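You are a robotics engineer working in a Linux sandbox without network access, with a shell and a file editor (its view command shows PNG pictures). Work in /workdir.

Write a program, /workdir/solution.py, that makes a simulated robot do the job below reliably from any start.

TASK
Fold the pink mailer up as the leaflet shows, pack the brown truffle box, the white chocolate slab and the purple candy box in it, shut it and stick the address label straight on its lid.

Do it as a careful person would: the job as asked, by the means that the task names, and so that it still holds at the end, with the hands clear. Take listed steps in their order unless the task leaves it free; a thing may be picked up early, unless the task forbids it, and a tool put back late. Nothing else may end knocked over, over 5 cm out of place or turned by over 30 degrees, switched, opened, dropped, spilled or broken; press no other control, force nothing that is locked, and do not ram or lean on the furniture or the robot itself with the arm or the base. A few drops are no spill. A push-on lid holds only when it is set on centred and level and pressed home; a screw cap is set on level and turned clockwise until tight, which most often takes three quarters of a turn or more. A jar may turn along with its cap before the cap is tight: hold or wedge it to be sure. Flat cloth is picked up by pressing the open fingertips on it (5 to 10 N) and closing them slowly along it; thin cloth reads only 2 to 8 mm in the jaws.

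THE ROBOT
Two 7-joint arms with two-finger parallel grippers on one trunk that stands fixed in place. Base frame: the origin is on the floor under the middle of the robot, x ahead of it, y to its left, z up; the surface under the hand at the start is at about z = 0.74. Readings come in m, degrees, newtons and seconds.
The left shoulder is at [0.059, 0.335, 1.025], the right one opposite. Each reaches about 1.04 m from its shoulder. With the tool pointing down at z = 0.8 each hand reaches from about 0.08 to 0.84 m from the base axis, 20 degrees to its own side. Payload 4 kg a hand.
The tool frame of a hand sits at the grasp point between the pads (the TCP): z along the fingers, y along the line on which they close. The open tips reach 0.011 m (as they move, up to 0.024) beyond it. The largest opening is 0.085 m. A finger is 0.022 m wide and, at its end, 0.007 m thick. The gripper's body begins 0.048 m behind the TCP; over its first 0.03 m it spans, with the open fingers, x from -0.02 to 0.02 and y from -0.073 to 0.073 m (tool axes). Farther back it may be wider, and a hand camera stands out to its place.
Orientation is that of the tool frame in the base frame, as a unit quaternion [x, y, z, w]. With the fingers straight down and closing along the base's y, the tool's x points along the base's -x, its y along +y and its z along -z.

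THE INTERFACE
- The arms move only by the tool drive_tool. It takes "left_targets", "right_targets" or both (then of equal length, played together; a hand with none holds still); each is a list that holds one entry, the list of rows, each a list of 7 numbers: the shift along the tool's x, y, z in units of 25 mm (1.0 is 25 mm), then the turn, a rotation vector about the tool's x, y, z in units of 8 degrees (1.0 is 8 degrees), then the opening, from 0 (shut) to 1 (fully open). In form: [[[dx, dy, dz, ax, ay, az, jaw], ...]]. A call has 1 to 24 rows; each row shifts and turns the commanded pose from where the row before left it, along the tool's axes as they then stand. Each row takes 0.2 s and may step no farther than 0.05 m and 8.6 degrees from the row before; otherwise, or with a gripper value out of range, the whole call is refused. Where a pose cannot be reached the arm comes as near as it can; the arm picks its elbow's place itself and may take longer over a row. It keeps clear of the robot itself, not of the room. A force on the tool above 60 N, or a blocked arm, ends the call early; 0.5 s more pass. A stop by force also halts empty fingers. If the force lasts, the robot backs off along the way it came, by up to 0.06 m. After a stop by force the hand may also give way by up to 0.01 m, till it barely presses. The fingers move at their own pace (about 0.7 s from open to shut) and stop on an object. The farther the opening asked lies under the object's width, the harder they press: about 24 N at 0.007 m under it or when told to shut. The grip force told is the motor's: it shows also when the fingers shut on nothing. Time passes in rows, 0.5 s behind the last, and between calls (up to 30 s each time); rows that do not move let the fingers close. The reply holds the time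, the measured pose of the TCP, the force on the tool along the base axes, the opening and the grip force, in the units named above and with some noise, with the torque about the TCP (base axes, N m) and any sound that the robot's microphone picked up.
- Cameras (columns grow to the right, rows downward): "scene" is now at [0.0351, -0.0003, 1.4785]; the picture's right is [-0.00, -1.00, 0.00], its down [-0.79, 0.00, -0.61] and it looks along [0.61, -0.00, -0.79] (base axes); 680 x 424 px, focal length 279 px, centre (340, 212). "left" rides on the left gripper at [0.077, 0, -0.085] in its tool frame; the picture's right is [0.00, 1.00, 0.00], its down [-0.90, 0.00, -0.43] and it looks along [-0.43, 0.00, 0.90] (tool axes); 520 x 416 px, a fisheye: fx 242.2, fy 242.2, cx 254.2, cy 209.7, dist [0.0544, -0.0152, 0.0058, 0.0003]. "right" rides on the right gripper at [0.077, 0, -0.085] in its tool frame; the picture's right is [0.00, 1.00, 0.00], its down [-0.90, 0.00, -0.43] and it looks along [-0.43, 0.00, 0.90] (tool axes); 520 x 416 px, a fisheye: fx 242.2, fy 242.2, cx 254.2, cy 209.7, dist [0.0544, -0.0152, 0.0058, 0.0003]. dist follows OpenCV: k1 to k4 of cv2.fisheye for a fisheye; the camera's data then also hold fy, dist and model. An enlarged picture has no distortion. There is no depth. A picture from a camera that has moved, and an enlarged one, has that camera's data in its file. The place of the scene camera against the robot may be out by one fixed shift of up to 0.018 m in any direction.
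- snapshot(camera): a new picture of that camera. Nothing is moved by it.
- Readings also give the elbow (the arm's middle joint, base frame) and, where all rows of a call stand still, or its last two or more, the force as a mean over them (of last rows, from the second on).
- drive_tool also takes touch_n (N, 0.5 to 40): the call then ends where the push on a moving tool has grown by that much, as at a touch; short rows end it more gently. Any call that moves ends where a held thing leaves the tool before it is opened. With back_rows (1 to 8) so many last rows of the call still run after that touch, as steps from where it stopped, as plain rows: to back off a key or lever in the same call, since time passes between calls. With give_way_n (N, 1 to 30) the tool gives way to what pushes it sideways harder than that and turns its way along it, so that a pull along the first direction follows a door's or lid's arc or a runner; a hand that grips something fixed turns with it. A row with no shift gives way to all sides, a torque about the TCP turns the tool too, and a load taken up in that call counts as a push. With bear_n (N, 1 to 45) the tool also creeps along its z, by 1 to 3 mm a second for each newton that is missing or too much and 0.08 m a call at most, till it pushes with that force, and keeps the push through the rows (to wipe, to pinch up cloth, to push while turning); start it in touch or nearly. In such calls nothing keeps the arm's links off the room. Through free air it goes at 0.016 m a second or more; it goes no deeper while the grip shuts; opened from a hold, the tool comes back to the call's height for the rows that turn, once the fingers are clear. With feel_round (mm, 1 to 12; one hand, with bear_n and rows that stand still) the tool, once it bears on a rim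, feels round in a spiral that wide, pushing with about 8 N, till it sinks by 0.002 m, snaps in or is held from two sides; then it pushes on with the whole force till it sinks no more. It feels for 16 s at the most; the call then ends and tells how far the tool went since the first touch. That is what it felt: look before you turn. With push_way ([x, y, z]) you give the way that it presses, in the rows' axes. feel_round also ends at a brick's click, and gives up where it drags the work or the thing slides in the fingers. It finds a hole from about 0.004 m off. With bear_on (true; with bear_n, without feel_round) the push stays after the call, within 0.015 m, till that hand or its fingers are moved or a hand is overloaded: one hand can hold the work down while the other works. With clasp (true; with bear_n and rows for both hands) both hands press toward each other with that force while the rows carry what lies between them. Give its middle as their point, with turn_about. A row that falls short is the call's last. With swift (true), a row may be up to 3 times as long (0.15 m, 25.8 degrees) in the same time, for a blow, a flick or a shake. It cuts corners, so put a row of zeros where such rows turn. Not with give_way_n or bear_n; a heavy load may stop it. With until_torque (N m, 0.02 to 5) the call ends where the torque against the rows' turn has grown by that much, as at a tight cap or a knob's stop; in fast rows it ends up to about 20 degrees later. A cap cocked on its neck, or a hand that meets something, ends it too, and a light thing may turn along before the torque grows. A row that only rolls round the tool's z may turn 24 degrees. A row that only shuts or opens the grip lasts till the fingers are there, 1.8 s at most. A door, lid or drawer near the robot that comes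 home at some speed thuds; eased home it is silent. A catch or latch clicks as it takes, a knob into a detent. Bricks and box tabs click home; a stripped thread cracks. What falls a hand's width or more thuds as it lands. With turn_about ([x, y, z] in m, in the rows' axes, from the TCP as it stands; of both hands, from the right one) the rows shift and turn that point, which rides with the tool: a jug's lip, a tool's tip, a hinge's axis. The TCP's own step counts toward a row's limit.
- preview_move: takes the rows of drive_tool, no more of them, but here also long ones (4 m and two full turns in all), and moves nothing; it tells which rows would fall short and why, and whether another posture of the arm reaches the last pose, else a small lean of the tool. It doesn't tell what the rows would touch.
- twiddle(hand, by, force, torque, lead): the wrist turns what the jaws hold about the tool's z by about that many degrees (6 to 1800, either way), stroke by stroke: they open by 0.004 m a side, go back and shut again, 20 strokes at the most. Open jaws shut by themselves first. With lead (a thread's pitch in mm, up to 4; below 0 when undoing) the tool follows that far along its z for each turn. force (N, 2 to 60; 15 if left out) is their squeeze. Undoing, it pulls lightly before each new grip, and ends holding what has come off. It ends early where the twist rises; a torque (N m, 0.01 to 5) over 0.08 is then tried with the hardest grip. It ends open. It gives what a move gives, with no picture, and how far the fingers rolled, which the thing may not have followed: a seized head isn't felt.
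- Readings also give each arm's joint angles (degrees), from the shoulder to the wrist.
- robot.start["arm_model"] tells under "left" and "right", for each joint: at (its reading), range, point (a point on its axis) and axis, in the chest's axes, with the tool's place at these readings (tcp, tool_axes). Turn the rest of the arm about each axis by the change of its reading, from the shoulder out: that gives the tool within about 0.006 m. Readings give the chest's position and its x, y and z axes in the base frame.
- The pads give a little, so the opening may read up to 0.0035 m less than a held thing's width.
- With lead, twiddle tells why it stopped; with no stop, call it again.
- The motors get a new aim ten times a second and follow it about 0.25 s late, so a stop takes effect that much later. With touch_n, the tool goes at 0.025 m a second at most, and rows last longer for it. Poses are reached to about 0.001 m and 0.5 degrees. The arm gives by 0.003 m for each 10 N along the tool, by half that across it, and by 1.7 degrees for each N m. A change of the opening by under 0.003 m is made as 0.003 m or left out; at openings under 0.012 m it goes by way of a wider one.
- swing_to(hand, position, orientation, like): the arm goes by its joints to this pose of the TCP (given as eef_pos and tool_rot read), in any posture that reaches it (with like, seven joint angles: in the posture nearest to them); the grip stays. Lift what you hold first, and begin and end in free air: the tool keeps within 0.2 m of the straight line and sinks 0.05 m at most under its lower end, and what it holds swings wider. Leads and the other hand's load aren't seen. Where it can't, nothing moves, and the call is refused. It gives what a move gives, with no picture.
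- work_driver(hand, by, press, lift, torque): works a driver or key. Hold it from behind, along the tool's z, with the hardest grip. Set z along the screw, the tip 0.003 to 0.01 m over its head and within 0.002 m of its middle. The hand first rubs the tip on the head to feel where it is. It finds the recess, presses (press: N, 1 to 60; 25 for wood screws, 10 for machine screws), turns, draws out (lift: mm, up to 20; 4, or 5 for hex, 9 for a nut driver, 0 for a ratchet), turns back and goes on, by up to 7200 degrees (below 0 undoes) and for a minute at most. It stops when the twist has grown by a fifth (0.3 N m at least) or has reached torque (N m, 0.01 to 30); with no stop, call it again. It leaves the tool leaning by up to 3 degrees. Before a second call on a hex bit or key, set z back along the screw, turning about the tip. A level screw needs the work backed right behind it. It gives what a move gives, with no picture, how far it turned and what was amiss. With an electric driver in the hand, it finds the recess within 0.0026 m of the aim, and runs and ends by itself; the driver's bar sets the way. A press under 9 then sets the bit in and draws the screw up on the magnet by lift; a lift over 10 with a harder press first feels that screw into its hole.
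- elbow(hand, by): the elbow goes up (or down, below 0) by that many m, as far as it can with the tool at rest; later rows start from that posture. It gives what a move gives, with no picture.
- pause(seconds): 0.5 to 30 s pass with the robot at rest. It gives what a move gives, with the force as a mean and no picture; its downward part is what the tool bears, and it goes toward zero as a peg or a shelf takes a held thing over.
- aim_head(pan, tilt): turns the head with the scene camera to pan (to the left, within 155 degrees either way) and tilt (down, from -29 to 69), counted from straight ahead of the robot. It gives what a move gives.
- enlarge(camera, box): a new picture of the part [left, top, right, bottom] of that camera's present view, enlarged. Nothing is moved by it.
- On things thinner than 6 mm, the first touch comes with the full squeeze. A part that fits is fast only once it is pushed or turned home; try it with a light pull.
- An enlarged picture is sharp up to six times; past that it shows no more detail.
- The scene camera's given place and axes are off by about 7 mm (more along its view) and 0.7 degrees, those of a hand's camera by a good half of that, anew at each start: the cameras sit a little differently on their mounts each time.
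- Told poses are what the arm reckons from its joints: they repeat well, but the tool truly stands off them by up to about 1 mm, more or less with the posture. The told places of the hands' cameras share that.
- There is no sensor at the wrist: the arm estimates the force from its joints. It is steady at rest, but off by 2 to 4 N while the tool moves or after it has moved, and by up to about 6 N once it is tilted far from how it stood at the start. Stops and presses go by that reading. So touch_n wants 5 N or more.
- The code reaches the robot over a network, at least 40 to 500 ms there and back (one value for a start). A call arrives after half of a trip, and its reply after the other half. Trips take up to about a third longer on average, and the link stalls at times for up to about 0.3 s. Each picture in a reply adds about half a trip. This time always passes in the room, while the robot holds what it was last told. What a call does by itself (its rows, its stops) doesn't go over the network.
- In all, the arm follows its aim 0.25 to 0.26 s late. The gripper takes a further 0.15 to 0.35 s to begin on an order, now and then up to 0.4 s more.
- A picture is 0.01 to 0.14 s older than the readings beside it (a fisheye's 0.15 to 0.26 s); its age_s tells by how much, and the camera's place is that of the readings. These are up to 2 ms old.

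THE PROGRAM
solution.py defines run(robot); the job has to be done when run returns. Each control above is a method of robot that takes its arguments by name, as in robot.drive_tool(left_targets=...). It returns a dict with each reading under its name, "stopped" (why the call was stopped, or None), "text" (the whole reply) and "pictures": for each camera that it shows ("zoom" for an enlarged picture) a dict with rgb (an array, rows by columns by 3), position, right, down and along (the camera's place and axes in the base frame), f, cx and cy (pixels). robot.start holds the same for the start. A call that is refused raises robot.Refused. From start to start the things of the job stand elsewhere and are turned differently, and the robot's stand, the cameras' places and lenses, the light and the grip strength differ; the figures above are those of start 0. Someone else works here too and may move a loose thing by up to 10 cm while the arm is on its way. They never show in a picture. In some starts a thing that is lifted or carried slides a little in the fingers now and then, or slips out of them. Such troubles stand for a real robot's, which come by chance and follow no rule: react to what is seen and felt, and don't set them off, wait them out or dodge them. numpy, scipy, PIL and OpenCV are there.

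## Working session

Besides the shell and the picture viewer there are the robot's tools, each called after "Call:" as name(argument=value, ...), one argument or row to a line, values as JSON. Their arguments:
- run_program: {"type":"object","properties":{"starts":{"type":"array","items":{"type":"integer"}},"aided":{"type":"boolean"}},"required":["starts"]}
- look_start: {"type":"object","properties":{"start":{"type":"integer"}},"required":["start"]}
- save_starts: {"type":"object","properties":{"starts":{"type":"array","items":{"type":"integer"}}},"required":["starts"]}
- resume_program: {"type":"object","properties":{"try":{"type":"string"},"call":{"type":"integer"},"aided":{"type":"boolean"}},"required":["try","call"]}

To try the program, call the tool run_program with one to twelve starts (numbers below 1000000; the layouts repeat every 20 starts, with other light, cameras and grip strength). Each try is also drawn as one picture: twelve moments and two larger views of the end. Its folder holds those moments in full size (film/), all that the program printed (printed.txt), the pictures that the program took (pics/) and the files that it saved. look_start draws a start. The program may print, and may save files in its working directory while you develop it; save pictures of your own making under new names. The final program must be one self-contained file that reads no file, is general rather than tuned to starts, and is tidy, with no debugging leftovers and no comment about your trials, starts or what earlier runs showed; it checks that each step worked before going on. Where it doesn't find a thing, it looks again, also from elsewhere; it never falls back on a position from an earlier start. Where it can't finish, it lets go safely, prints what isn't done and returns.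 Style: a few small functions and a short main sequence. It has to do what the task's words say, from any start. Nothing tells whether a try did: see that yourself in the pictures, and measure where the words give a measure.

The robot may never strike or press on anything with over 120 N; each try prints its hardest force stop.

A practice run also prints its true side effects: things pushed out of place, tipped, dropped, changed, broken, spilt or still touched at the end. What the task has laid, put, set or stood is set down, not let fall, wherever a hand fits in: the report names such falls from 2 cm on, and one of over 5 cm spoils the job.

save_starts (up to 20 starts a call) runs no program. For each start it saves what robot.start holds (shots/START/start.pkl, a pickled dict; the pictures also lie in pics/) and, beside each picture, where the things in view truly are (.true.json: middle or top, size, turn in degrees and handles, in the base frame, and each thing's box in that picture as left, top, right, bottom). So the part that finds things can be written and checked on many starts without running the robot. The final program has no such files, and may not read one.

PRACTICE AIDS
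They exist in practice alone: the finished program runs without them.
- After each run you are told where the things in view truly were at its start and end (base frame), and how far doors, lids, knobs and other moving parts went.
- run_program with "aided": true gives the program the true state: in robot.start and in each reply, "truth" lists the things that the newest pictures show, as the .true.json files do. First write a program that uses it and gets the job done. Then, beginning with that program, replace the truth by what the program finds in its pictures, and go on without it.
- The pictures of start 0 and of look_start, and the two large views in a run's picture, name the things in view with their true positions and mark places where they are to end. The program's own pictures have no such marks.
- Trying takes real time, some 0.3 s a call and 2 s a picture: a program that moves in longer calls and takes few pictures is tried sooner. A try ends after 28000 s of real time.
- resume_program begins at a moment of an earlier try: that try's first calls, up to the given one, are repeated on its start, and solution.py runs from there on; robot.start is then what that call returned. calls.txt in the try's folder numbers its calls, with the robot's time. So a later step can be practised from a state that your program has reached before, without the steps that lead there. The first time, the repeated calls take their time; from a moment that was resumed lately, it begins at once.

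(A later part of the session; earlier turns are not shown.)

Call:
run_program(
  starts=[0,1,9,14,7,13,16,17],
  aided=true,
)

```text
start 0: the program crashed; ended at 8 s after 3 calls; force stops 0; side effects: none; picture: runs/046_start0/film.png
truly, at the start (base frame, m): pink mailer middle [0.515, -0.07, 0.749], turned -90.0 degrees; brown truffle box middle [0.516, 0.278, 0.757], turned -104.0 degrees; pink mailer inside top [0.519, -0.07, 0.751], turned -90.0 degrees; white chocolate slab middle [0.74, 0.191, 0.756], turned -23.0 degrees; purple candy box middle [0.744, 0.277, 0.757], turned 39.0 degrees; address label middle [0.563, -0.39, 0.824], turned -90.0 degrees; pink mailer front wall middle [0.427, -0.07, 0.749], turned to 0.0 degrees (shut 90.0, open 0.0); pink mailer left inner wall middle [0.515, 0.124, 0.749], turned to -0.0 degrees (shut 90.0, open 0.0); pink mailer right front ear middle [0.428, -0.185, 0.749], turned to -0.0 degrees (shut 90.0, open 0.0); pink mailer right outer wall middle [0.515, -0.195, 0.749], turned to 0.0 degrees (shut 90.0, open 0.0); pink mailer left wall top middle [0.515, 0.09, 0.749], turned to -0.0 degrees (shut 90.0, open 0.0); pink mailer right wall top middle [0.515, -0.23, 0.749], turned to -0.0 degrees (shut 90.0, open 0.0); pink mailer left outer wall middle [0.515, 0.055, 0.749], turned to 0.0 degrees (shut 90.0, open 0.0); pink mailer right inner wall middle [0.515, -0.264, 0.749], turned to -0.0 degrees (shut 90.0, open 0.0); pink mailer left front ear middle [0.428, 0.045, 0.749], turned to -0.0 degrees (shut 90.0, open 0.0); pink mailer back wall middle [0.603, -0.07, 0.749], turned to -0.0 degrees (shut 90.0, open 0.0)
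truly, at the end (base frame, m): pink mailer middle [0.515, -0.07, 0.749], turned -90.0 degrees; brown truffle box middle [0.516, 0.278, 0.757], turned -104.0 degrees; pink mailer inside top [0.519, -0.07, 0.751], turned -90.0 degrees; white chocolate slab middle [0.74, 0.191, 0.756], turned -23.0 degrees; purple candy box middle [0.744, 0.277, 0.757], turned 39.0 degrees; address label middle [0.563, -0.39, 0.824], turned -90.0 degrees; pink mailer front wall middle [0.427, -0.07, 0.749], turned to 0.0 degrees (shut 90.0, open 0.0); pink mailer right front ear middle [0.428, -0.185, 0.749], turned to -0.0 degrees (shut 90.0, open 0.0); pink mailer right outer wall middle [0.515, -0.195, 0.749], turned to 0.0 degrees (shut 90.0, open 0.0); pink mailer right wall top middle [0.515, -0.23, 0.749], turned to -0.0 degrees (shut 90.0, open 0.0); pink mailer right inner wall middle [0.515, -0.264, 0.749], turned to -0.0 degrees (shut 90.0, open 0.0); pink mailer left front ear middle [0.428, 0.045, 0.749], turned to -0.0 degrees (shut 90.0, open 0.0); pink mailer back wall middle [0.603, -0.07, 0.749], turned to -0.0 degrees (shut 90.0, open 0.0); pink mailer right back ear middle [0.602, -0.185, 0.749], turned to 0.0 degrees (shut 90.0, open 0.0); parcel board middle [0.61, -0.07, 0.744], turned -90.0 degrees; pink mailer left outer wall middle [0.515, 0.055, 0.749], turned to 0.0 degrees (shut 90.0, open 0.0)
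truly, parts that move: pink mailer front wall turns from 90 (shut) to 0 (open) degrees: 0 at the start, 0 to 0 on the way, 0 at the end; pink mailer left inner wall turns from 90 (shut) to 0 (open) degrees: -0 at the start, -0 to -0 on the way, -0 at the end; pink mailer right front ear turns from 90 (shut) to 0 (open) degrees: -0 at the start, -0 to -0 on the way, -0 at the end; pink mailer right outer wall turns from 90 (shut) to 0 (open) degrees: 0 at the start, 0 to 0 on the way, 0 at the end; pink mailer left wall top turns from 90 (shut) to 0 (open) degrees: -0 at the start, -0 to -0 on the way, -0 at the end; pink mailer right wall top turns from 90 (shut) to 0 (open) degrees: -0 at the start, -0 to -0 on the way, -0 at the end; pink mailer left outer wall turns from 90 (shut) to 0 (open) degrees: 0 at the start, 0 to 0 on the way, 0 at the end; pink mailer right inner wall turns from 90 (shut) to 0 (open) degrees: -0 at the start, -0 to -0 on the way, -0 at the end
Traceback (most recent call last):
  File "solution.py", line 1362, in run
    scene.survey()
    ~~~~~~~~~~~~^^
  File "solution.py", line 577, in survey
    views[hand] = self.view(hand)
                  ~~~~~~~~~^^^^^^
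  File "solution.py", line 1456, in view
    v=super().view(hand); s.n+=1; v.tag='%02d%s'%(s.n,hand[0])
  File "solution.py", line 470, in view
    self.latest = View(self.arms.note(self.arms.robot.snapshot(camera=hand))["pictures"][hand], self.mounts[hand])
                       ~~~~~~~~~~~~~~^^^^^^^^^^^^^^^^^^^^^^^^^^^^^^^^^^^^^^^
  File "solution.py", line 1394, in note
    st=dict(clock=round(r['clock'],1),aim={h:(p.round(5).tolist(),Rotation.from_matrix(R).as_quat().round(6).tolist(),float(w)) for h,(p,R,w) in s.aim.items()})
                        ~^^^^^^^^^
KeyError: 'clock'

start 1: the program crashed; ended at 9 s after 3 calls; force stops 0; side effects: none; picture: runs/046_start1/film.png
truly, at the start (base frame, m): pink mailer middle [0.512, -0.006, 0.749], turned 139.0 degrees; brown truffle box middle [0.329, 0.265, 0.757], turned -128.0 degrees; pink mailer inside top [0.509, -0.009, 0.751], turned 139.0 degrees; white chocolate slab middle [0.459, 0.252, 0.756], turned -139.0 degrees; purple candy box middle [0.589, 0.342, 0.757], turned 131.0 degrees; address label middle [0.463, -0.34, 0.824], turned -90.0 degrees; pink mailer back wall middle [0.454, -0.072, 0.749], turned to -0.0 degrees (shut 90.0, open 0.0); pink mailer lid middle [0.397, -0.137, 0.749], turned to 0.0 degrees (shut 90.0, open 0.0); pink mailer left lid wing middle [0.476, -0.207, 0.749], turned to 0.0 degrees (shut 90.0, open 0.0); pink mailer left back ear middle [0.542, -0.147, 0.749], turned to 0.0 degrees (shut 90.0, open 0.0); parcel board middle [0.51, -0.02, 0.744], turned -90.0 degrees; pink mailer right lid wing middle [0.318, -0.068, 0.749], turned to 0.0 degrees (shut 90.0, open 0.0); pink mailer tuck flap middle [0.343, -0.2, 0.749], turned to 0.0 degrees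 (shut 90.0, open 0.0); pink mailer right back ear middle [0.368, 0.004, 0.749], turned to 0.0 degrees (shut 90.0, open 0.0); pink mailer left outer wall middle [0.606, -0.088, 0.749], turned to 0.0 degrees (shut 90.0, open 0.0); pink mailer right front ear middle [0.482, 0.135, 0.749], turned to -0.0 degrees (shut 90.0, open 0.0)
truly, at the end (base frame, m): pink mailer middle [0.512, -0.006, 0.749], turned 139.0 degrees; brown truffle box middle [0.329, 0.265, 0.757], turned -128.0 degrees; pink mailer inside top [0.509, -0.009, 0.751], turned 139.0 degrees; white chocolate slab middle [0.459, 0.252, 0.756], turned -139.0 degrees; purple candy box middle [0.589, 0.342, 0.757], turned 131.0 degrees; address label middle [0.463, -0.34, 0.824], turned -90.0 degrees; pink mailer back wall middle [0.454, -0.072, 0.749], turned to -0.0 degrees (shut 90.0, open 0.0); pink mailer lid middle [0.397, -0.137, 0.749], turned to 0.0 degrees (shut 90.0, open 0.0); red checked napkin middle [0.693, 0.513, 0.76], its own corners [[0.588, 0.537, 0.741], [0.643, 0.462, 0.741], [0.654, 0.434, 0.741], [0.804, 0.583, 0.741]], 26% lying open; pink mailer left lid wing middle [0.476, -0.207, 0.749], turned to 0.0 degrees (shut 90.0, open 0.0); pink mailer left back ear middle [0.542, -0.147, 0.749], turned to 0.0 degrees (shut 90.0, open 0.0); parcel board middle [0.51, -0.02, 0.744], turned -90.0 degrees; pink mailer right lid wing middle [0.318, -0.068, 0.749], turned to 0.0 degrees (shut 90.0, open 0.0); pink mailer tuck flap middle [0.343, -0.2, 0.749], turned to 0.0 degrees (shut 90.0, open 0.0); pink mailer right back ear middle [0.368, 0.004, 0.749], turned to 0.0 degrees (shut 90.0, open 0.0); pink mailer left outer wall middle [0.606, -0.088, 0.749], turned to 0.0 degrees (shut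 90.0, open 0.0)
truly, parts that move: pink mailer back wall turns from 90 (shut) to 0 (open) degrees: -0 at the start, -0 to -0 on the way, -0 at the end; pink mailer lid turns from 90 (shut) to 0 (open) degrees: 0 at the start, 0 to 0 on the way, 0 at the end; pink mailer left lid wing turns from 90 (shut) to 0 (open) degrees: 0 at the start, 0 to 0 on the way, 0 at the end; pink mailer left back ear turns from 90 (shut) to 0 (open) degrees: 0 at the start, 0 to 0 on the way, 0 at the end; pink mailer right lid wing turns from 90 (shut) to 0 (open) degrees: 0 at the start, 0 to 0 on the way, 0 at the end; pink mailer tuck flap turns from 90 (shut) to 0 (open) degrees: 0 at the start, 0 to 0 on the way, 0 at the end; pink mailer right back ear turns from 90 (shut) to 0 (open) degrees: 0 at the start, 0 to 0 on the way, 0 at the end; pink mailer left outer wall turns from 90 (shut) to 0 (open) degrees: 0 at the start, 0 to 0 on the way, 0 at the end
Traceback (most recent call last):
  File "solution.py", line 1362, in run
    scene.survey()
    ~~~~~~~~~~~~^^
  File "solution.py", line 577, in survey
    views[hand] = self.view(hand)
                  ~~~~~~~~~^^^^^^
  File "solution.py", line 1456, in view
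    v=super().view(hand); s.n+=1; v.tag='%02d%s'%(s.n,hand[0])
  File "solution.py", line 470, in view
    self.latest = View(self.arms.note(self.arms.robot.snapshot(camera=hand))["pictures"][hand], self.mounts[hand])
                       ~~~~~~~~~~~~~~^^^^^^^^^^^^^^^^^^^^^^^^^^^^^^^^^^^^^^^
  File "solution.py", line 1394, in note
    st=dict(clock=round(r['clock'],1),aim={h:(p.round(5).tolist(),Rotation.from_matrix(R).as_quat().round(6).tolist(),float(w)) for h,(p,R,w) in s.aim.items()})
                        ~^^^^^^^^^
KeyError: 'clock'

start 9: the program crashed; ended at 8 s after 3 calls; force stops 0; side effects: none; picture: runs/046_start9/film.png
truly, at the start (base frame, m): pink mailer middle [0.549, -0.051, 0.749], turned 0.0 degrees; brown truffle box middle [0.639, 0.343, 0.757], turned 98.0 degrees; pink mailer inside top [0.549, -0.047, 0.751], turned 0.0 degrees; white chocolate slab middle [0.476, 0.308, 0.756], turned -105.0 degrees; purple candy box middle [0.374, 0.26, 0.757], turned 17.0 degrees; address label middle [0.513, -0.34, 0.824], turned -90.0 degrees; pink mailer front wall middle [0.55, -0.139, 0.749], turned to 0.0 degrees (shut 90.0, open 0.0); pink mailer left front ear middle [0.435, -0.138, 0.749], turned to -0.0 degrees (shut 90.0, open 0.0); parcel board middle [0.56, -0.02, 0.744], turned -90.0 degrees; pink mailer left outer wall middle [0.424, -0.052, 0.749], turned to -0.0 degrees (shut 90.0, open 0.0); pink mailer right front ear middle [0.665, -0.137, 0.749], turned to -0.0 degrees (shut 90.0, open 0.0); pink mailer left wall top middle [0.389, -0.052, 0.749], turned to -0.0 degrees (shut 90.0, open 0.0); pink mailer right outer wall middle [0.674, -0.05, 0.749], turned to 0.0 degrees (shut 90.0, open 0.0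); pink mailer back wall middle [0.548, 0.037, 0.749], turned to -0.0 degrees (shut 90.0, open 0.0); label feeder middle [0.571, -0.34, 0.785], turned -90.0 degrees; pink mailer left back ear middle [0.433, 0.035, 0.749], turned to 0.0 degrees (shut 90.0, open 0.0)
truly, at the end (base frame, m): pink mailer middle [0.549, -0.051, 0.749], turned 0.0 degrees; brown truffle box middle [0.639, 0.343, 0.757], turned 98.0 degrees; pink mailer inside top [0.549, -0.047, 0.751], turned 0.0 degrees; white chocolate slab middle [0.476, 0.308, 0.756], turned -105.0 degrees; purple candy box middle [0.374, 0.26, 0.757], turned 17.0 degrees; address label middle [0.513, -0.34, 0.824], turned -90.0 degrees; pink mailer front wall middle [0.55, -0.139, 0.749], turned to 0.0 degrees (shut 90.0, open 0.0); pink mailer left front ear middle [0.435, -0.138, 0.749], turned to -0.0 degrees (shut 90.0, open 0.0); parcel board middle [0.56, -0.02, 0.744], turned -90.0 degrees; pink mailer left outer wall middle [0.424, -0.052, 0.749], turned to -0.0 degrees (shut 90.0, open 0.0); pink mailer right front ear middle [0.665, -0.137, 0.749], turned to -0.0 degrees (shut 90.0, open 0.0); pink mailer left wall top middle [0.389, -0.052, 0.749], turned to -0.0 degrees (shut 90.0, open 0.0); pink mailer right outer wall middle [0.674, -0.05, 0.749], turned to 0.0 degrees (shut 90.0, open 0.0); pink mailer back wall middle [0.548, 0.037, 0.749], turned to -0.0 degrees (shut 90.0, open 0.0); label feeder middle [0.571, -0.34, 0.785], turned -90.0 degrees; pink mailer tuck flap middle [0.547, 0.206, 0.749], turned to 0.0 degrees (shut 90.0, open 0.0)
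truly, parts that move: pink mailer front wall turns from 90 (shut) to 0 (open) degrees: 0 at the start, 0 to 0 on the way, 0 at the end; pink mailer left front ear turns from 90 (shut) to 0 (open) degrees: -0 at the start, -0 to -0 on the way, -0 at the end; pink mailer left outer wall turns from 90 (shut) to 0 (open) degrees: -0 at the start, -0 to -0 on the way, -0 at the end; pink mailer right front ear turns from 90 (shut) to 0 (open) degrees: -0 at the start, -0 to -0 on the way, -0 at the end; pink mailer left wall top turns from 90 (shut) to 0 (open) degrees: -0 at the start, -0 to -0 on the way, -0 at the end; pink mailer right outer wall turns from 90 (shut) to 0 (open) degrees: 0 at the start, 0 to 0 on the way, 0 at the end; pink mailer back wall turns from 90 (shut) to 0 (open) degrees: -0 at the start, -0 to -0 on the way, -0 at the end; pink mailer left back ear turns from 90 (shut) to 0 (open) degrees: 0 at the start, 0 to 0 on the way, 0 at the end
Traceback (most recent call last):
  File "solution.py", line 1362, in run
    scene.survey()
    ~~~~~~~~~~~~^^
  File "solution.py", line 577, in survey
    views[hand] = self.view(hand)
                  ~~~~~~~~~^^^^^^
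  File "solution.py", line 1456, in view
    v=super().view(hand); s.n+=1; v.tag='%02d%s'%(s.n,hand[0])
  File "solution.py", line 470, in view
    self.latest = View(self.arms.note(self.arms.robot.snapshot(camera=hand))["pictures"][hand], self.mounts[hand])
                       ~~~~~~~~~~~~~~^^^^^^^^^^^^^^^^^^^^^^^^^^^^^^^^^^^^^^^
  File "solution.py", line 1394, in note
    st=dict(clock=round(r['clock'],1),aim={h:(p.round(5).tolist(),Rotation.from_matrix(R).as_quat().round(6).tolist(),float(w)) for h,(p,R,w) in s.aim.items()})
                        ~^^^^^^^^^
KeyError: 'clock'

start 14: the program crashed; ended at 8 s after 3 calls; force stops 0; side effects: none; picture: runs/046_start14/film.png
truly, at the start (base frame, m): pink mailer middle [0.393, -0.07, 0.749], turned -70.0 degrees; brown truffle box middle [0.298, 0.215, 0.757], turned 148.0 degrees; pink mailer inside top [0.397, -0.068, 0.751], turned -70.0 degrees; white chocolate slab middle [0.455, 0.206, 0.756], turned 161.0 degrees; purple candy box middle [0.548, 0.308, 0.757], turned 22.0 degrees; address label middle [0.413, -0.39, 0.824], turned -90.0 degrees; pink mailer right outer wall middle [0.436, -0.187, 0.749], turned to 0.0 degrees (shut 90.0, open 0.0); pink mailer right wall top middle [0.448, -0.22, 0.749], turned to -0.0 degrees (shut 90.0, open 0.0); pink mailer right front ear middle [0.351, -0.207, 0.749], turned to -0.0 degrees (shut 90.0, open 0.0); pink mailer right inner wall middle [0.459, -0.252, 0.749], turned to -0.0 degrees (shut 90.0, open 0.0); pink mailer right back ear middle [0.514, -0.148, 0.749], turned to 0.0 degrees (shut 90.0, open 0.0); pink mailer left lid wing middle [0.521, 0.089, 0.749], turned to 0.0 degrees (shut 90.0, open 0.0); parcel board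 middle [0.46, -0.07, 0.744], turned -90.0 degrees; pink mailer front wall middle [0.311, -0.1, 0.749], turned to 0.0 degrees (shut 90.0, open 0.0); label feeder middle [0.471, -0.39, 0.785], turned -90.0 degrees; pink mailer left back ear middle [0.435, 0.068, 0.749], turned to 0.0 degrees (shut 90.0, open 0.0)
truly, at the end (base frame, m): pink mailer middle [0.393, -0.07, 0.749], turned -70.0 degrees; brown truffle box middle [0.298, 0.215, 0.757], turned 148.0 degrees; pink mailer inside top [0.397, -0.068, 0.751], turned -70.0 degrees; white chocolate slab middle [0.455, 0.206, 0.756], turned 161.0 degrees; purple candy box middle [0.548, 0.308, 0.757], turned 22.0 degrees; address label middle [0.413, -0.39, 0.824], turned -90.0 degrees; red checked napkin middle [0.643, 0.463, 0.76], its own corners [[0.538, 0.487, 0.741], [0.593, 0.412, 0.741], [0.604, 0.384, 0.741], [0.754, 0.533, 0.741]], 26% lying open; pink mailer right outer wall middle [0.436, -0.187, 0.749], turned to 0.0 degrees (shut 90.0, open 0.0); pink mailer right wall top middle [0.448, -0.22, 0.749], turned to -0.0 degrees (shut 90.0, open 0.0); pink mailer right front ear middle [0.351, -0.207, 0.749], turned to -0.0 degrees (shut 90.0, open 0.0); pink mailer right inner wall middle [0.459, -0.252, 0.749], turned to -0.0 degrees (shut 90.0, open 0.0); pink mailer right back ear middle [0.514, -0.148, 0.749], turned to 0.0 degrees (shut 90.0, open 0.0); parcel board middle [0.46, -0.07, 0.744], turned -90.0 degrees; pink mailer front wall middle [0.311, -0.1, 0.749], turned to 0.0 degrees (shut 90.0, open 0.0); label feeder middle [0.471, -0.39, 0.785], turned -90.0 degrees; pink mailer back wall middle [0.476, -0.04, 0.749], turned to -0.0 degrees (shut 90.0, open 0.0)
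truly, parts that move: pink mailer right outer wall turns from 90 (shut) to 0 (open) degrees: 0 at the start, 0 to 0 on the way, 0 at the end; pink mailer right wall top turns from 90 (shut) to 0 (open) degrees: -0 at the start, -0 to -0 on the way, -0 at the end; pink mailer right front ear turns from 90 (shut) to 0 (open) degrees: -0 at the start, -0 to -0 on the way, -0 at the end; pink mailer right inner wall turns from 90 (shut) to 0 (open) degrees: -0 at the start, -0 to -0 on the way, -0 at the end; pink mailer right back ear turns from 90 (shut) to 0 (open) degrees: 0 at the start, 0 to 0 on the way, 0 at the end; pink mailer left lid wing turns from 90 (shut) to 0 (open) degrees: 0 at the start, 0 to 0 on the way, 0 at the end; pink mailer front wall turns from 90 (shut) to 0 (open) degrees: 0 at the start, 0 to 0 on the way, 0 at the end; pink mailer left back ear turns from 90 (shut) to 0 (open) degrees: 0 at the start, 0 to 0 on the way, 0 at the end
Traceback (most recent call last):
  File "solution.py", line 1362, in run
    scene.survey()
    ~~~~~~~~~~~~^^
  File "solution.py", line 577, in survey
    views[hand] = self.view(hand)
                  ~~~~~~~~~^^^^^^
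  File "solution.py", line 1456, in view
    v=super().view(hand); s.n+=1; v.tag='%02d%s'%(s.n,hand[0])
  File "solution.py", line 470, in view
    self.latest = View(self.arms.note(self.arms.robot.snapshot(camera=hand))["pictures"][hand], self.mounts[hand])
                       ~~~~~~~~~~~~~~^^^^^^^^^^^^^^^^^^^^^^^^^^^^^^^^^^^^^^^
  File "solution.py", line 1394, in note
    st=dict(clock=round(r['clock'],1),aim={h:(p.round(5).tolist(),Rotation.from_matrix(R).as_quat().round(6).tolist(),float(w)) for h,(p,R,w) in s.aim.items()})
                        ~^^^^^^^^^
KeyError: 'clock'

start 7: the program crashed; ended at 13 s after 3 calls; force stops 0; side effects: none; picture: runs/046_start7/film.png
truly, at the start (base frame, m): pink mailer middle [0.415, -0.02, 0.749], turned -90.0 degrees; brown truffle box middle [0.345, 0.344, 0.757], turned -25.0 degrees; pink mailer inside top [0.419, -0.02, 0.751], turned -90.0 degrees; white chocolate slab middle [0.477, 0.354, 0.756], turned 89.0 degrees; purple candy box middle [0.488, 0.261, 0.757], turned -34.0 degrees; address label middle [0.463, -0.34, 0.824], turned -90.0 degrees; pink mailer right back ear middle [0.502, -0.135, 0.749], turned to 0.0 degrees (shut 90.0, open 0.0); pink mailer right lid wing middle [0.59, -0.125, 0.749], turned to 0.0 degrees (shut 90.0, open 0.0); pink mailer right outer wall middle [0.415, -0.145, 0.749], turned to 0.0 degrees (shut 90.0, open 0.0); pink mailer right wall top middle [0.415, -0.18, 0.749], turned to -0.0 degrees (shut 90.0, open 0.0); pink mailer back wall middle [0.503, -0.02, 0.749], turned to -0.0 degrees (shut 90.0, open 0.0); parcel board middle [0.51, -0.02, 0.744], turned -90.0 degrees; pink mailer right inner wall middle [0.415, -0.214, 0.749],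 turned to -0.0 degrees (shut 90.0, open 0.0); pink mailer lid middle [0.589, -0.02, 0.749], turned to 0.0 degrees (shut 90.0, open 0.0); label feeder middle [0.521, -0.34, 0.785], turned -90.0 degrees; pink mailer left inner wall middle [0.415, 0.174, 0.749], turned to -0.0 degrees (shut 90.0, open 0.0)
truly, at the end (base frame, m): pink mailer middle [0.415, -0.02, 0.749], turned -90.0 degrees; brown truffle box middle [0.345, 0.344, 0.757], turned -25.0 degrees; pink mailer inside top [0.419, -0.02, 0.751], turned -90.0 degrees; white chocolate slab middle [0.477, 0.354, 0.756], turned 89.0 degrees; purple candy box middle [0.488, 0.261, 0.757], turned -34.0 degrees; address label middle [0.463, -0.34, 0.824], turned -90.0 degrees; pink mailer right back ear middle [0.502, -0.135, 0.749], turned to 0.0 degrees (shut 90.0, open 0.0); pink mailer right lid wing middle [0.59, -0.125, 0.749], turned to 0.0 degrees (shut 90.0, open 0.0); pink mailer right outer wall middle [0.415, -0.145, 0.749], turned to 0.0 degrees (shut 90.0, open 0.0); pink mailer right wall top middle [0.415, -0.18, 0.749], turned to -0.0 degrees (shut 90.0, open 0.0); pink mailer back wall middle [0.503, -0.02, 0.749], turned to -0.0 degrees (shut 90.0, open 0.0); parcel board middle [0.51, -0.02, 0.744], turned -90.0 degrees; pink mailer right inner wall middle [0.415, -0.214, 0.749], turned to -0.0 degrees (shut 90.0, open 0.0); pink mailer lid middle [0.589, -0.02, 0.749], turned to 0.0 degrees (shut 90.0, open 0.0); label feeder middle [0.521, -0.34, 0.785], turned -90.0 degrees; red checked napkin middle [0.693, 0.513, 0.76], its own corners [[0.588, 0.537, 0.741], [0.643, 0.462, 0.741], [0.654, 0.434, 0.741], [0.804, 0.583, 0.741]], 26% lying open
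truly, parts that move: pink mailer right back ear turns from 90 (shut) to 0 (open) degrees: 0 at the start, 0 to 0 on the way, 0 at the end; pink mailer right lid wing turns from 90 (shut) to 0 (open) degrees: 0 at the start, 0 to 0 on the way, 0 at the end; pink mailer right outer wall turns from 90 (shut) to 0 (open) degrees: 0 at the start, 0 to 0 on the way, 0 at the end; pink mailer right wall top turns from 90 (shut) to 0 (open) degrees: -0 at the start, -0 to -0 on the way, -0 at the end; pink mailer back wall turns from 90 (shut) to 0 (open) degrees: -0 at the start, -0 to -0 on the way, -0 at the end; pink mailer right inner wall turns from 90 (shut) to 0 (open) degrees: -0 at the start, -0 to -0 on the way, -0 at the end; pink mailer lid turns from 90 (shut) to 0 (open) degrees: 0 at the start, 0 to 0 on the way, 0 at the end; pink mailer left inner wall turns from 90 (shut) to 0 (open) degrees: -0 at the start, -0 to -0 on the way, -0 at the end
Traceback (most recent call last):
  File "solution.py", line 1362, in run
    scene.survey()
    ~~~~~~~~~~~~^^
  File "solution.py", line 577, in survey
    views[hand] = self.view(hand)
                  ~~~~~~~~~^^^^^^
  File "solution.py", line 1456, in view
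    v=super().view(hand); s.n+=1; v.tag='%02d%s'%(s.n,hand[0])
  File "solution.py", line 470, in view
    self.latest = View(self.arms.note(self.arms.robot.snapshot(camera=hand))["pictures"][hand], self.mounts[hand])
                       ~~~~~~~~~~~~~~^^^^^^^^^^^^^^^^^^^^^^^^^^^^^^^^^^^^^^^
  File "solution.py", line 1394, in note
    st=dict(clock=round(r['clock'],1),aim={h:(p.round(5).tolist(),Rotation.from_matrix(R).as_quat().round(6).tolist(),float(w)) for h,(p,R,w) in s.aim.items()})
                        ~^^^^^^^^^
KeyError: 'clock'

start 13: the program crashed; ended at 7 s after 3 calls; force stops 0; side effects: none; picture: runs/046_start13/film.png
truly, at the start (base frame, m): pink mailer middle [0.493, 0.034, 0.749], turned -104.0 degrees; brown truffle box middle [0.411, 0.318, 0.757], turned -84.0 degrees; pink mailer inside top [0.497, 0.033, 0.751], turned -104.0 degrees; white chocolate slab middle [0.492, 0.4, 0.756], turned 102.0 degrees; purple candy box middle [0.583, 0.355, 0.757], turned -116.0 degrees; address label middle [0.521, -0.291, 0.824], turned -89.0 degrees; pink mailer left inner wall middle [0.54, 0.222, 0.749], turned to -0.0 degrees (shut 90.0, open 0.0); pink mailer left front ear middle [0.437, 0.167, 0.749], turned to -0.0 degrees (shut 90.0, open 0.0); pink mailer left wall top middle [0.532, 0.189, 0.749], turned to -0.0 degrees (shut 90.0, open 0.0); pink mailer left outer wall middle [0.523, 0.155, 0.749], turned to 0.0 degrees (shut 90.0, open 0.0); pink mailer right outer wall middle [0.462, -0.087, 0.749], turned to 0.0 degrees (shut 90.0, open 0.0); pink mailer right wall top middle [0.454, -0.121, 0.749], turned to -0.0 degrees (shut 90.0, open 0.0); pink mailer right inner wall middle [0.445, -0.154,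 0.749], turned to -0.0 degrees (shut 90.0, open 0.0); pink mailer right front ear middle [0.381, -0.056, 0.749], turned to -0.0 degrees (shut 90.0, open 0.0); pink mailer right back ear middle [0.549, -0.099, 0.749], turned to 0.0 degrees (shut 90.0, open 0.0); pink mailer front wall middle [0.408, 0.055, 0.749], turned to 0.0 degrees (shut 90.0, open 0.0)
truly, at the end (base frame, m): pink mailer middle [0.493, 0.034, 0.749], turned -104.0 degrees; brown truffle box middle [0.411, 0.318, 0.757], turned -84.0 degrees; pink mailer inside top [0.497, 0.033, 0.751], turned -104.0 degrees; white chocolate slab middle [0.492, 0.4, 0.756], turned 102.0 degrees; purple candy box middle [0.583, 0.355, 0.757], turned -116.0 degrees; address label middle [0.521, -0.291, 0.824], turned -89.0 degrees; pink mailer left inner wall middle [0.54, 0.222, 0.749], turned to -0.0 degrees (shut 90.0, open 0.0); pink mailer left wall top middle [0.532, 0.189, 0.749], turned to -0.0 degrees (shut 90.0, open 0.0); pink mailer right outer wall middle [0.462, -0.087, 0.749], turned to 0.0 degrees (shut 90.0, open 0.0); pink mailer right wall top middle [0.454, -0.121, 0.749], turned to -0.0 degrees (shut 90.0, open 0.0); pink mailer left outer wall middle [0.523, 0.155, 0.749], turned to 0.0 degrees (shut 90.0, open 0.0); pink mailer right inner wall middle [0.445, -0.154, 0.749], turned to -0.0 degrees (shut 90.0, open 0.0); pink mailer left front ear middle [0.437, 0.167, 0.749], turned to -0.0 degrees (shut 90.0, open 0.0); pink mailer right front ear middle [0.381, -0.056, 0.749], turned to -0.0 degrees (shut 90.0, open 0.0); pink mailer right back ear middle [0.549, -0.099, 0.749], turned to 0.0 degrees (shut 90.0, open 0.0); red checked napkin middle [0.743, 0.563, 0.76], its own corners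 [[0.638, 0.586, 0.741], [0.693, 0.512, 0.741], [0.704, 0.483, 0.741], [0.855, 0.633, 0.741]], 26% lying open
truly, parts that move: pink mailer left inner wall turns from 90 (shut) to 0 (open) degrees: -0 at the start, -0 to -0 on the way, -0 at the end; pink mailer left front ear turns from 90 (shut) to 0 (open) degrees: -0 at the start, -0 to -0 on the way, -0 at the end; pink mailer left wall top turns from 90 (shut) to 0 (open) degrees: -0 at the start, -0 to -0 on the way, -0 at the end; pink mailer left outer wall turns from 90 (shut) to 0 (open) degrees: 0 at the start, 0 to 0 on the way, 0 at the end; pink mailer right outer wall turns from 90 (shut) to 0 (open) degrees: 0 at the start, 0 to 0 on the way, 0 at the end; pink mailer right wall top turns from 90 (shut) to 0 (open) degrees: -0 at the start, -0 to -0 on the way, -0 at the end; pink mailer right inner wall turns from 90 (shut) to 0 (open) degrees: -0 at the start, -0 to -0 on the way, -0 at the end; pink mailer right front ear turns from 90 (shut) to 0 (open) degrees: -0 at the start, -0 to -0 on the way, -0 at the end
Traceback (most recent call last):
  File "solution.py", line 1362, in run
    scene.survey()
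    ~~~~~~~~~~~~^^
  File "solution.py", line 577, in survey
    views[hand] = self.view(hand)
                  ~~~~~~~~~^^^^^^
  File "solution.py", line 1456, in view
    v=super().view(hand); s.n+=1; v.tag='%02d%s'%(s.n,hand[0])
  File "solution.py", line 470, in view
    self.latest = View(self.arms.note(self.arms.robot.snapshot(camera=hand))["pictures"][hand], self.mounts[hand])
                       ~~~~~~~~~~~~~~^^^^^^^^^^^^^^^^^^^^^^^^^^^^^^^^^^^^^^^
  File "solution.py", line 1394, in note
    st=dict(clock=round(r['clock'],1),aim={h:(p.round(5).tolist(),Rotation.from_matrix(R).as_quat().round(6).tolist(),float(w)) for h,(p,R,w) in s.aim.items()})
                        ~^^^^^^^^^
KeyError: 'clock'

start 16: the program crashed; ended at 7 s after 3 calls; force stops 0; side effects: none; picture: runs/046_start16/film.png
truly, at the start (base frame, m): pink mailer middle [0.515, -0.02, 0.749], turned -90.0 degrees; brown truffle box middle [0.476, 0.357, 0.757], turned 15.0 degrees; pink mailer inside top [0.519, -0.02, 0.751], turned -90.0 degrees; white chocolate slab middle [0.472, 0.258, 0.756], turned -88.0 degrees; purple candy box middle [0.756, 0.256, 0.757], turned 23.0 degrees; address label middle [0.563, -0.34, 0.824], turned -90.0 degrees; pink mailer right wall top middle [0.515, -0.18, 0.749], turned to -0.0 degrees (shut 90.0, open 0.0); pink mailer right inner wall middle [0.515, -0.214, 0.749], turned to -0.0 degrees (shut 90.0, open 0.0); pink mailer right outer wall middle [0.515, -0.145, 0.749], turned to 0.0 degrees (shut 90.0, open 0.0); pink mailer right front ear middle [0.428, -0.135, 0.749], turned to -0.0 degrees (shut 90.0, open 0.0); pink mailer right back ear middle [0.602, -0.135, 0.749], turned to 0.0 degrees (shut 90.0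, open 0.0); label feeder middle [0.621, -0.34, 0.785], turned -90.0 degrees; pink mailer left inner wall middle [0.515, 0.174, 0.749], turned to -0.0 degrees (shut 90.0, open 0.0); pink mailer left wall top middle [0.515, 0.14, 0.749], turned to -0.0 degrees (shut 90.0, open 0.0); pink mailer front wall middle [0.427, -0.02, 0.749], turned to 0.0 degrees (shut 90.0, open 0.0); pink mailer right lid wing middle [0.69, -0.125, 0.749], turned to 0.0 degrees (shut 90.0, open 0.0)
truly, at the end (base frame, m): pink mailer middle [0.515, -0.02, 0.749], turned -90.0 degrees; brown truffle box middle [0.476, 0.357, 0.757], turned 15.0 degrees; pink mailer inside top [0.519, -0.02, 0.751], turned -90.0 degrees; white chocolate slab middle [0.472, 0.258, 0.756], turned -88.0 degrees; purple candy box middle [0.756, 0.256, 0.757], turned 23.0 degrees; address label middle [0.563, -0.34, 0.824], turned -90.0 degrees; pink mailer right wall top middle [0.515, -0.18, 0.749], turned to -0.0 degrees (shut 90.0, open 0.0); pink mailer right inner wall middle [0.515, -0.214, 0.749], turned to -0.0 degrees (shut 90.0, open 0.0); pink mailer right outer wall middle [0.515, -0.145, 0.749], turned to 0.0 degrees (shut 90.0, open 0.0); pink mailer right front ear middle [0.428, -0.135, 0.749], turned to -0.0 degrees (shut 90.0, open 0.0); pink mailer right back ear middle [0.602, -0.135, 0.749], turned to 0.0 degrees (shut 90.0, open 0.0); label feeder middle [0.621, -0.34, 0.785], turned -90.0 degrees; pink mailer front wall middle [0.427, -0.02, 0.749], turned to 0.0 degrees (shut 90.0, open 0.0); pink mailer right lid wing middle [0.69, -0.125, 0.749], turned to 0.0 degrees (shut 90.0, open 0.0); pink mailer back wall middle [0.603, -0.02, 0.749], turned to -0.0 degrees (shut 90.0, open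 0.0); parcel board middle [0.61, -0.02, 0.744], turned -90.0 degrees
truly, parts that move: pink mailer right wall top turns from 90 (shut) to 0 (open) degrees: -0 at the start, -0 to -0 on the way, -0 at the end; pink mailer right inner wall turns from 90 (shut) to 0 (open) degrees: -0 at the start, -0 to -0 on the way, -0 at the end; pink mailer right outer wall turns from 90 (shut) to 0 (open) degrees: 0 at the start, 0 to 0 on the way, 0 at the end; pink mailer right front ear turns from 90 (shut) to 0 (open) degrees: -0 at the start, -0 to -0 on the way, -0 at the end; pink mailer right back ear turns from 90 (shut) to 0 (open) degrees: 0 at the start, 0 to 0 on the way, 0 at the end; pink mailer left inner wall turns from 90 (shut) to 0 (open) degrees: -0 at the start, -0 to -0 on the way, -0 at the end; pink mailer left wall top turns from 90 (shut) to 0 (open) degrees: -0 at the start, -0 to -0 on the way, -0 at the end; pink mailer front wall turns from 90 (shut) to 0 (open) degrees: 0 at the start, 0 to 0 on the way, 0 at the end
Traceback (most recent call last):
  File "solution.py", line 1362, in run
    scene.survey()
    ~~~~~~~~~~~~^^
  File "solution.py", line 577, in survey
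    views[hand] = self.view(hand)
                  ~~~~~~~~~^^^^^^
  File "solution.py", line 1456, in view
    v=super().view(hand); s.n+=1; v.tag='%02d%s'%(s.n,hand[0])
  File "solution.py", line 470, in view
    self.latest = View(self.arms.note(self.arms.robot.snapshot(camera=hand))["pictures"][hand], self.mounts[hand])
                       ~~~~~~~~~~~~~~^^^^^^^^^^^^^^^^^^^^^^^^^^^^^^^^^^^^^^^
  File "solution.py", line 1394, in note
    st=dict(clock=round(r['clock'],1),aim={h:(p.round(5).tolist(),Rotation.from_matrix(R).as_quat().round(6).tolist(),float(w)) for h,(p,R,w) in s.aim.items()})
                        ~^^^^^^^^^
KeyError: 'clock'

start 17: the program crashed; ended at 8 s after 3 calls; force stops 0; side effects: none; picture: runs/046_start17/film.png
truly, at the start (base frame, m): pink mailer middle [0.509, -0.042, 0.749], turned -31.0 degrees; brown truffle box middle [0.383, 0.231, 0.757], turned 97.0 degrees; pink mailer inside top [0.511, -0.039, 0.751], turned -31.0 degrees; white chocolate slab middle [0.483, 0.36, 0.756], turned 67.0 degrees; purple candy box middle [0.594, 0.341, 0.757], turned 38.0 degrees; address label middle [0.463, -0.34, 0.824], turned -90.0 degrees; label feeder middle [0.521, -0.34, 0.785], turned -90.0 degrees; pink mailer right front ear middle [0.563, -0.175, 0.749], turned to -0.0 degrees (shut 90.0, open 0.0); pink mailer front wall middle [0.464, -0.117, 0.749], turned to 0.0 degrees (shut 90.0, open 0.0); pink mailer right outer wall middle [0.616, -0.106, 0.749], turned to 0.0 degrees (shut 90.0, open 0.0); pink mailer right wall top middle [0.646, -0.124, 0.749], turned to -0.0 degrees (shut 90.0, open 0.0); pink mailer left lid wing middle [0.508, 0.162, 0.749], turned to 0.0 degrees (shut 90.0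, open 0.0); pink mailer right inner wall middle [0.676, -0.141, 0.749], turned to -0.0 degrees (shut 90.0, open 0.0); parcel board middle [0.51, -0.02, 0.744], turned -90.0 degrees; pink mailer left front ear middle [0.366, -0.058, 0.749], turned to -0.0 degrees (shut 90.0, open 0.0); pink mailer left back ear middle [0.455, 0.091, 0.749], turned to 0.0 degrees (shut 90.0, open 0.0)
truly, at the end (base frame, m): pink mailer middle [0.509, -0.042, 0.749], turned -31.0 degrees; brown truffle box middle [0.383, 0.231, 0.757], turned 97.0 degrees; pink mailer inside top [0.511, -0.039, 0.751], turned -31.0 degrees; white chocolate slab middle [0.483, 0.36, 0.756], turned 67.0 degrees; purple candy box middle [0.594, 0.341, 0.757], turned 38.0 degrees; address label middle [0.463, -0.34, 0.824], turned -90.0 degrees; label feeder middle [0.521, -0.34, 0.785], turned -90.0 degrees; pink mailer right front ear middle [0.563, -0.175, 0.749], turned to -0.0 degrees (shut 90.0, open 0.0); pink mailer front wall middle [0.464, -0.117, 0.749], turned to 0.0 degrees (shut 90.0, open 0.0); pink mailer right outer wall middle [0.616, -0.106, 0.749], turned to 0.0 degrees (shut 90.0, open 0.0); red checked napkin middle [0.693, 0.513, 0.76], its own corners [[0.588, 0.536, 0.741], [0.643, 0.462, 0.741], [0.654, 0.433, 0.741], [0.805, 0.583, 0.741]], 26% lying open; pink mailer right wall top middle [0.646, -0.124, 0.749], turned to -0.0 degrees (shut 90.0, open 0.0); pink mailer right inner wall middle [0.676, -0.141, 0.749], turned to -0.0 degrees (shut 90.0, open 0.0); parcel board middle [0.51, -0.02, 0.744], turned -90.0 degrees; pink mailer left lid wing middle [0.508, 0.162, 0.749], turned to 0.0 degrees (shut 90.0, open 0.0); pink mailer left front ear middle [0.366, -0.058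, 0.749], turned to -0.0 degrees (shut 90.0, open 0.0)
truly, parts that move: pink mailer right front ear turns from 90 (shut) to 0 (open) degrees: -0 at the start, -0 to -0 on the way, -0 at the end; pink mailer front wall turns from 90 (shut) to 0 (open) degrees: 0 at the start, 0 to 0 on the way, 0 at the end; pink mailer right outer wall turns from 90 (shut) to 0 (open) degrees: 0 at the start, 0 to 0 on the way, 0 at the end; pink mailer right wall top turns from 90 (shut) to 0 (open) degrees: -0 at the start, -0 to -0 on the way, -0 at the end; pink mailer left lid wing turns from 90 (shut) to 0 (open) degrees: 0 at the start, 0 to 0 on the way, 0 at the end; pink mailer right inner wall turns from 90 (shut) to 0 (open) degrees: -0 at the start, -0 to -0 on the way, -0 at the end; pink mailer left front ear turns from 90 (shut) to 0 (open) degrees: -0 at the start, -0 to -0 on the way, -0 at the end; pink mailer left back ear turns from 90 (shut) to 0 (open) degrees: 0 at the start, 0 to 0 on the way, 0 at the end
Traceback (most recent call last):
  File "solution.py", line 1362, in run
    scene.survey()
    ~~~~~~~~~~~~^^
  File "solution.py", line 577, in survey
    views[hand] = self.view(hand)
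                  ~~~~~~~~~^^^^^^
  File "solution.py", line 1456, in view
    v=super().view(hand); s.n+=1; v.tag='%02d%s'%(s.n,hand[0])
  File "solution.py", line 470, in view
    self.latest = View(self.arms.note(self.arms.robot.snapshot(camera=hand))["pictures"][hand], self.mounts[hand])
                       ~~~~~~~~~~~~~~^^^^^^^^^^^^^^^^^^^^^^^^^^^^^^^^^^^^^^^
  File "solution.py", line 1394, in note
    st=dict(clock=round(r['clock'],1),aim={h:(p.round(5).tolist(),Rotation.from_matrix(R).as_quat().round(6).tolist(),float(w)) for h,(p,R,w) in s.aim.items()})
                        ~^^^^^^^^^
KeyError: 'clock'
```

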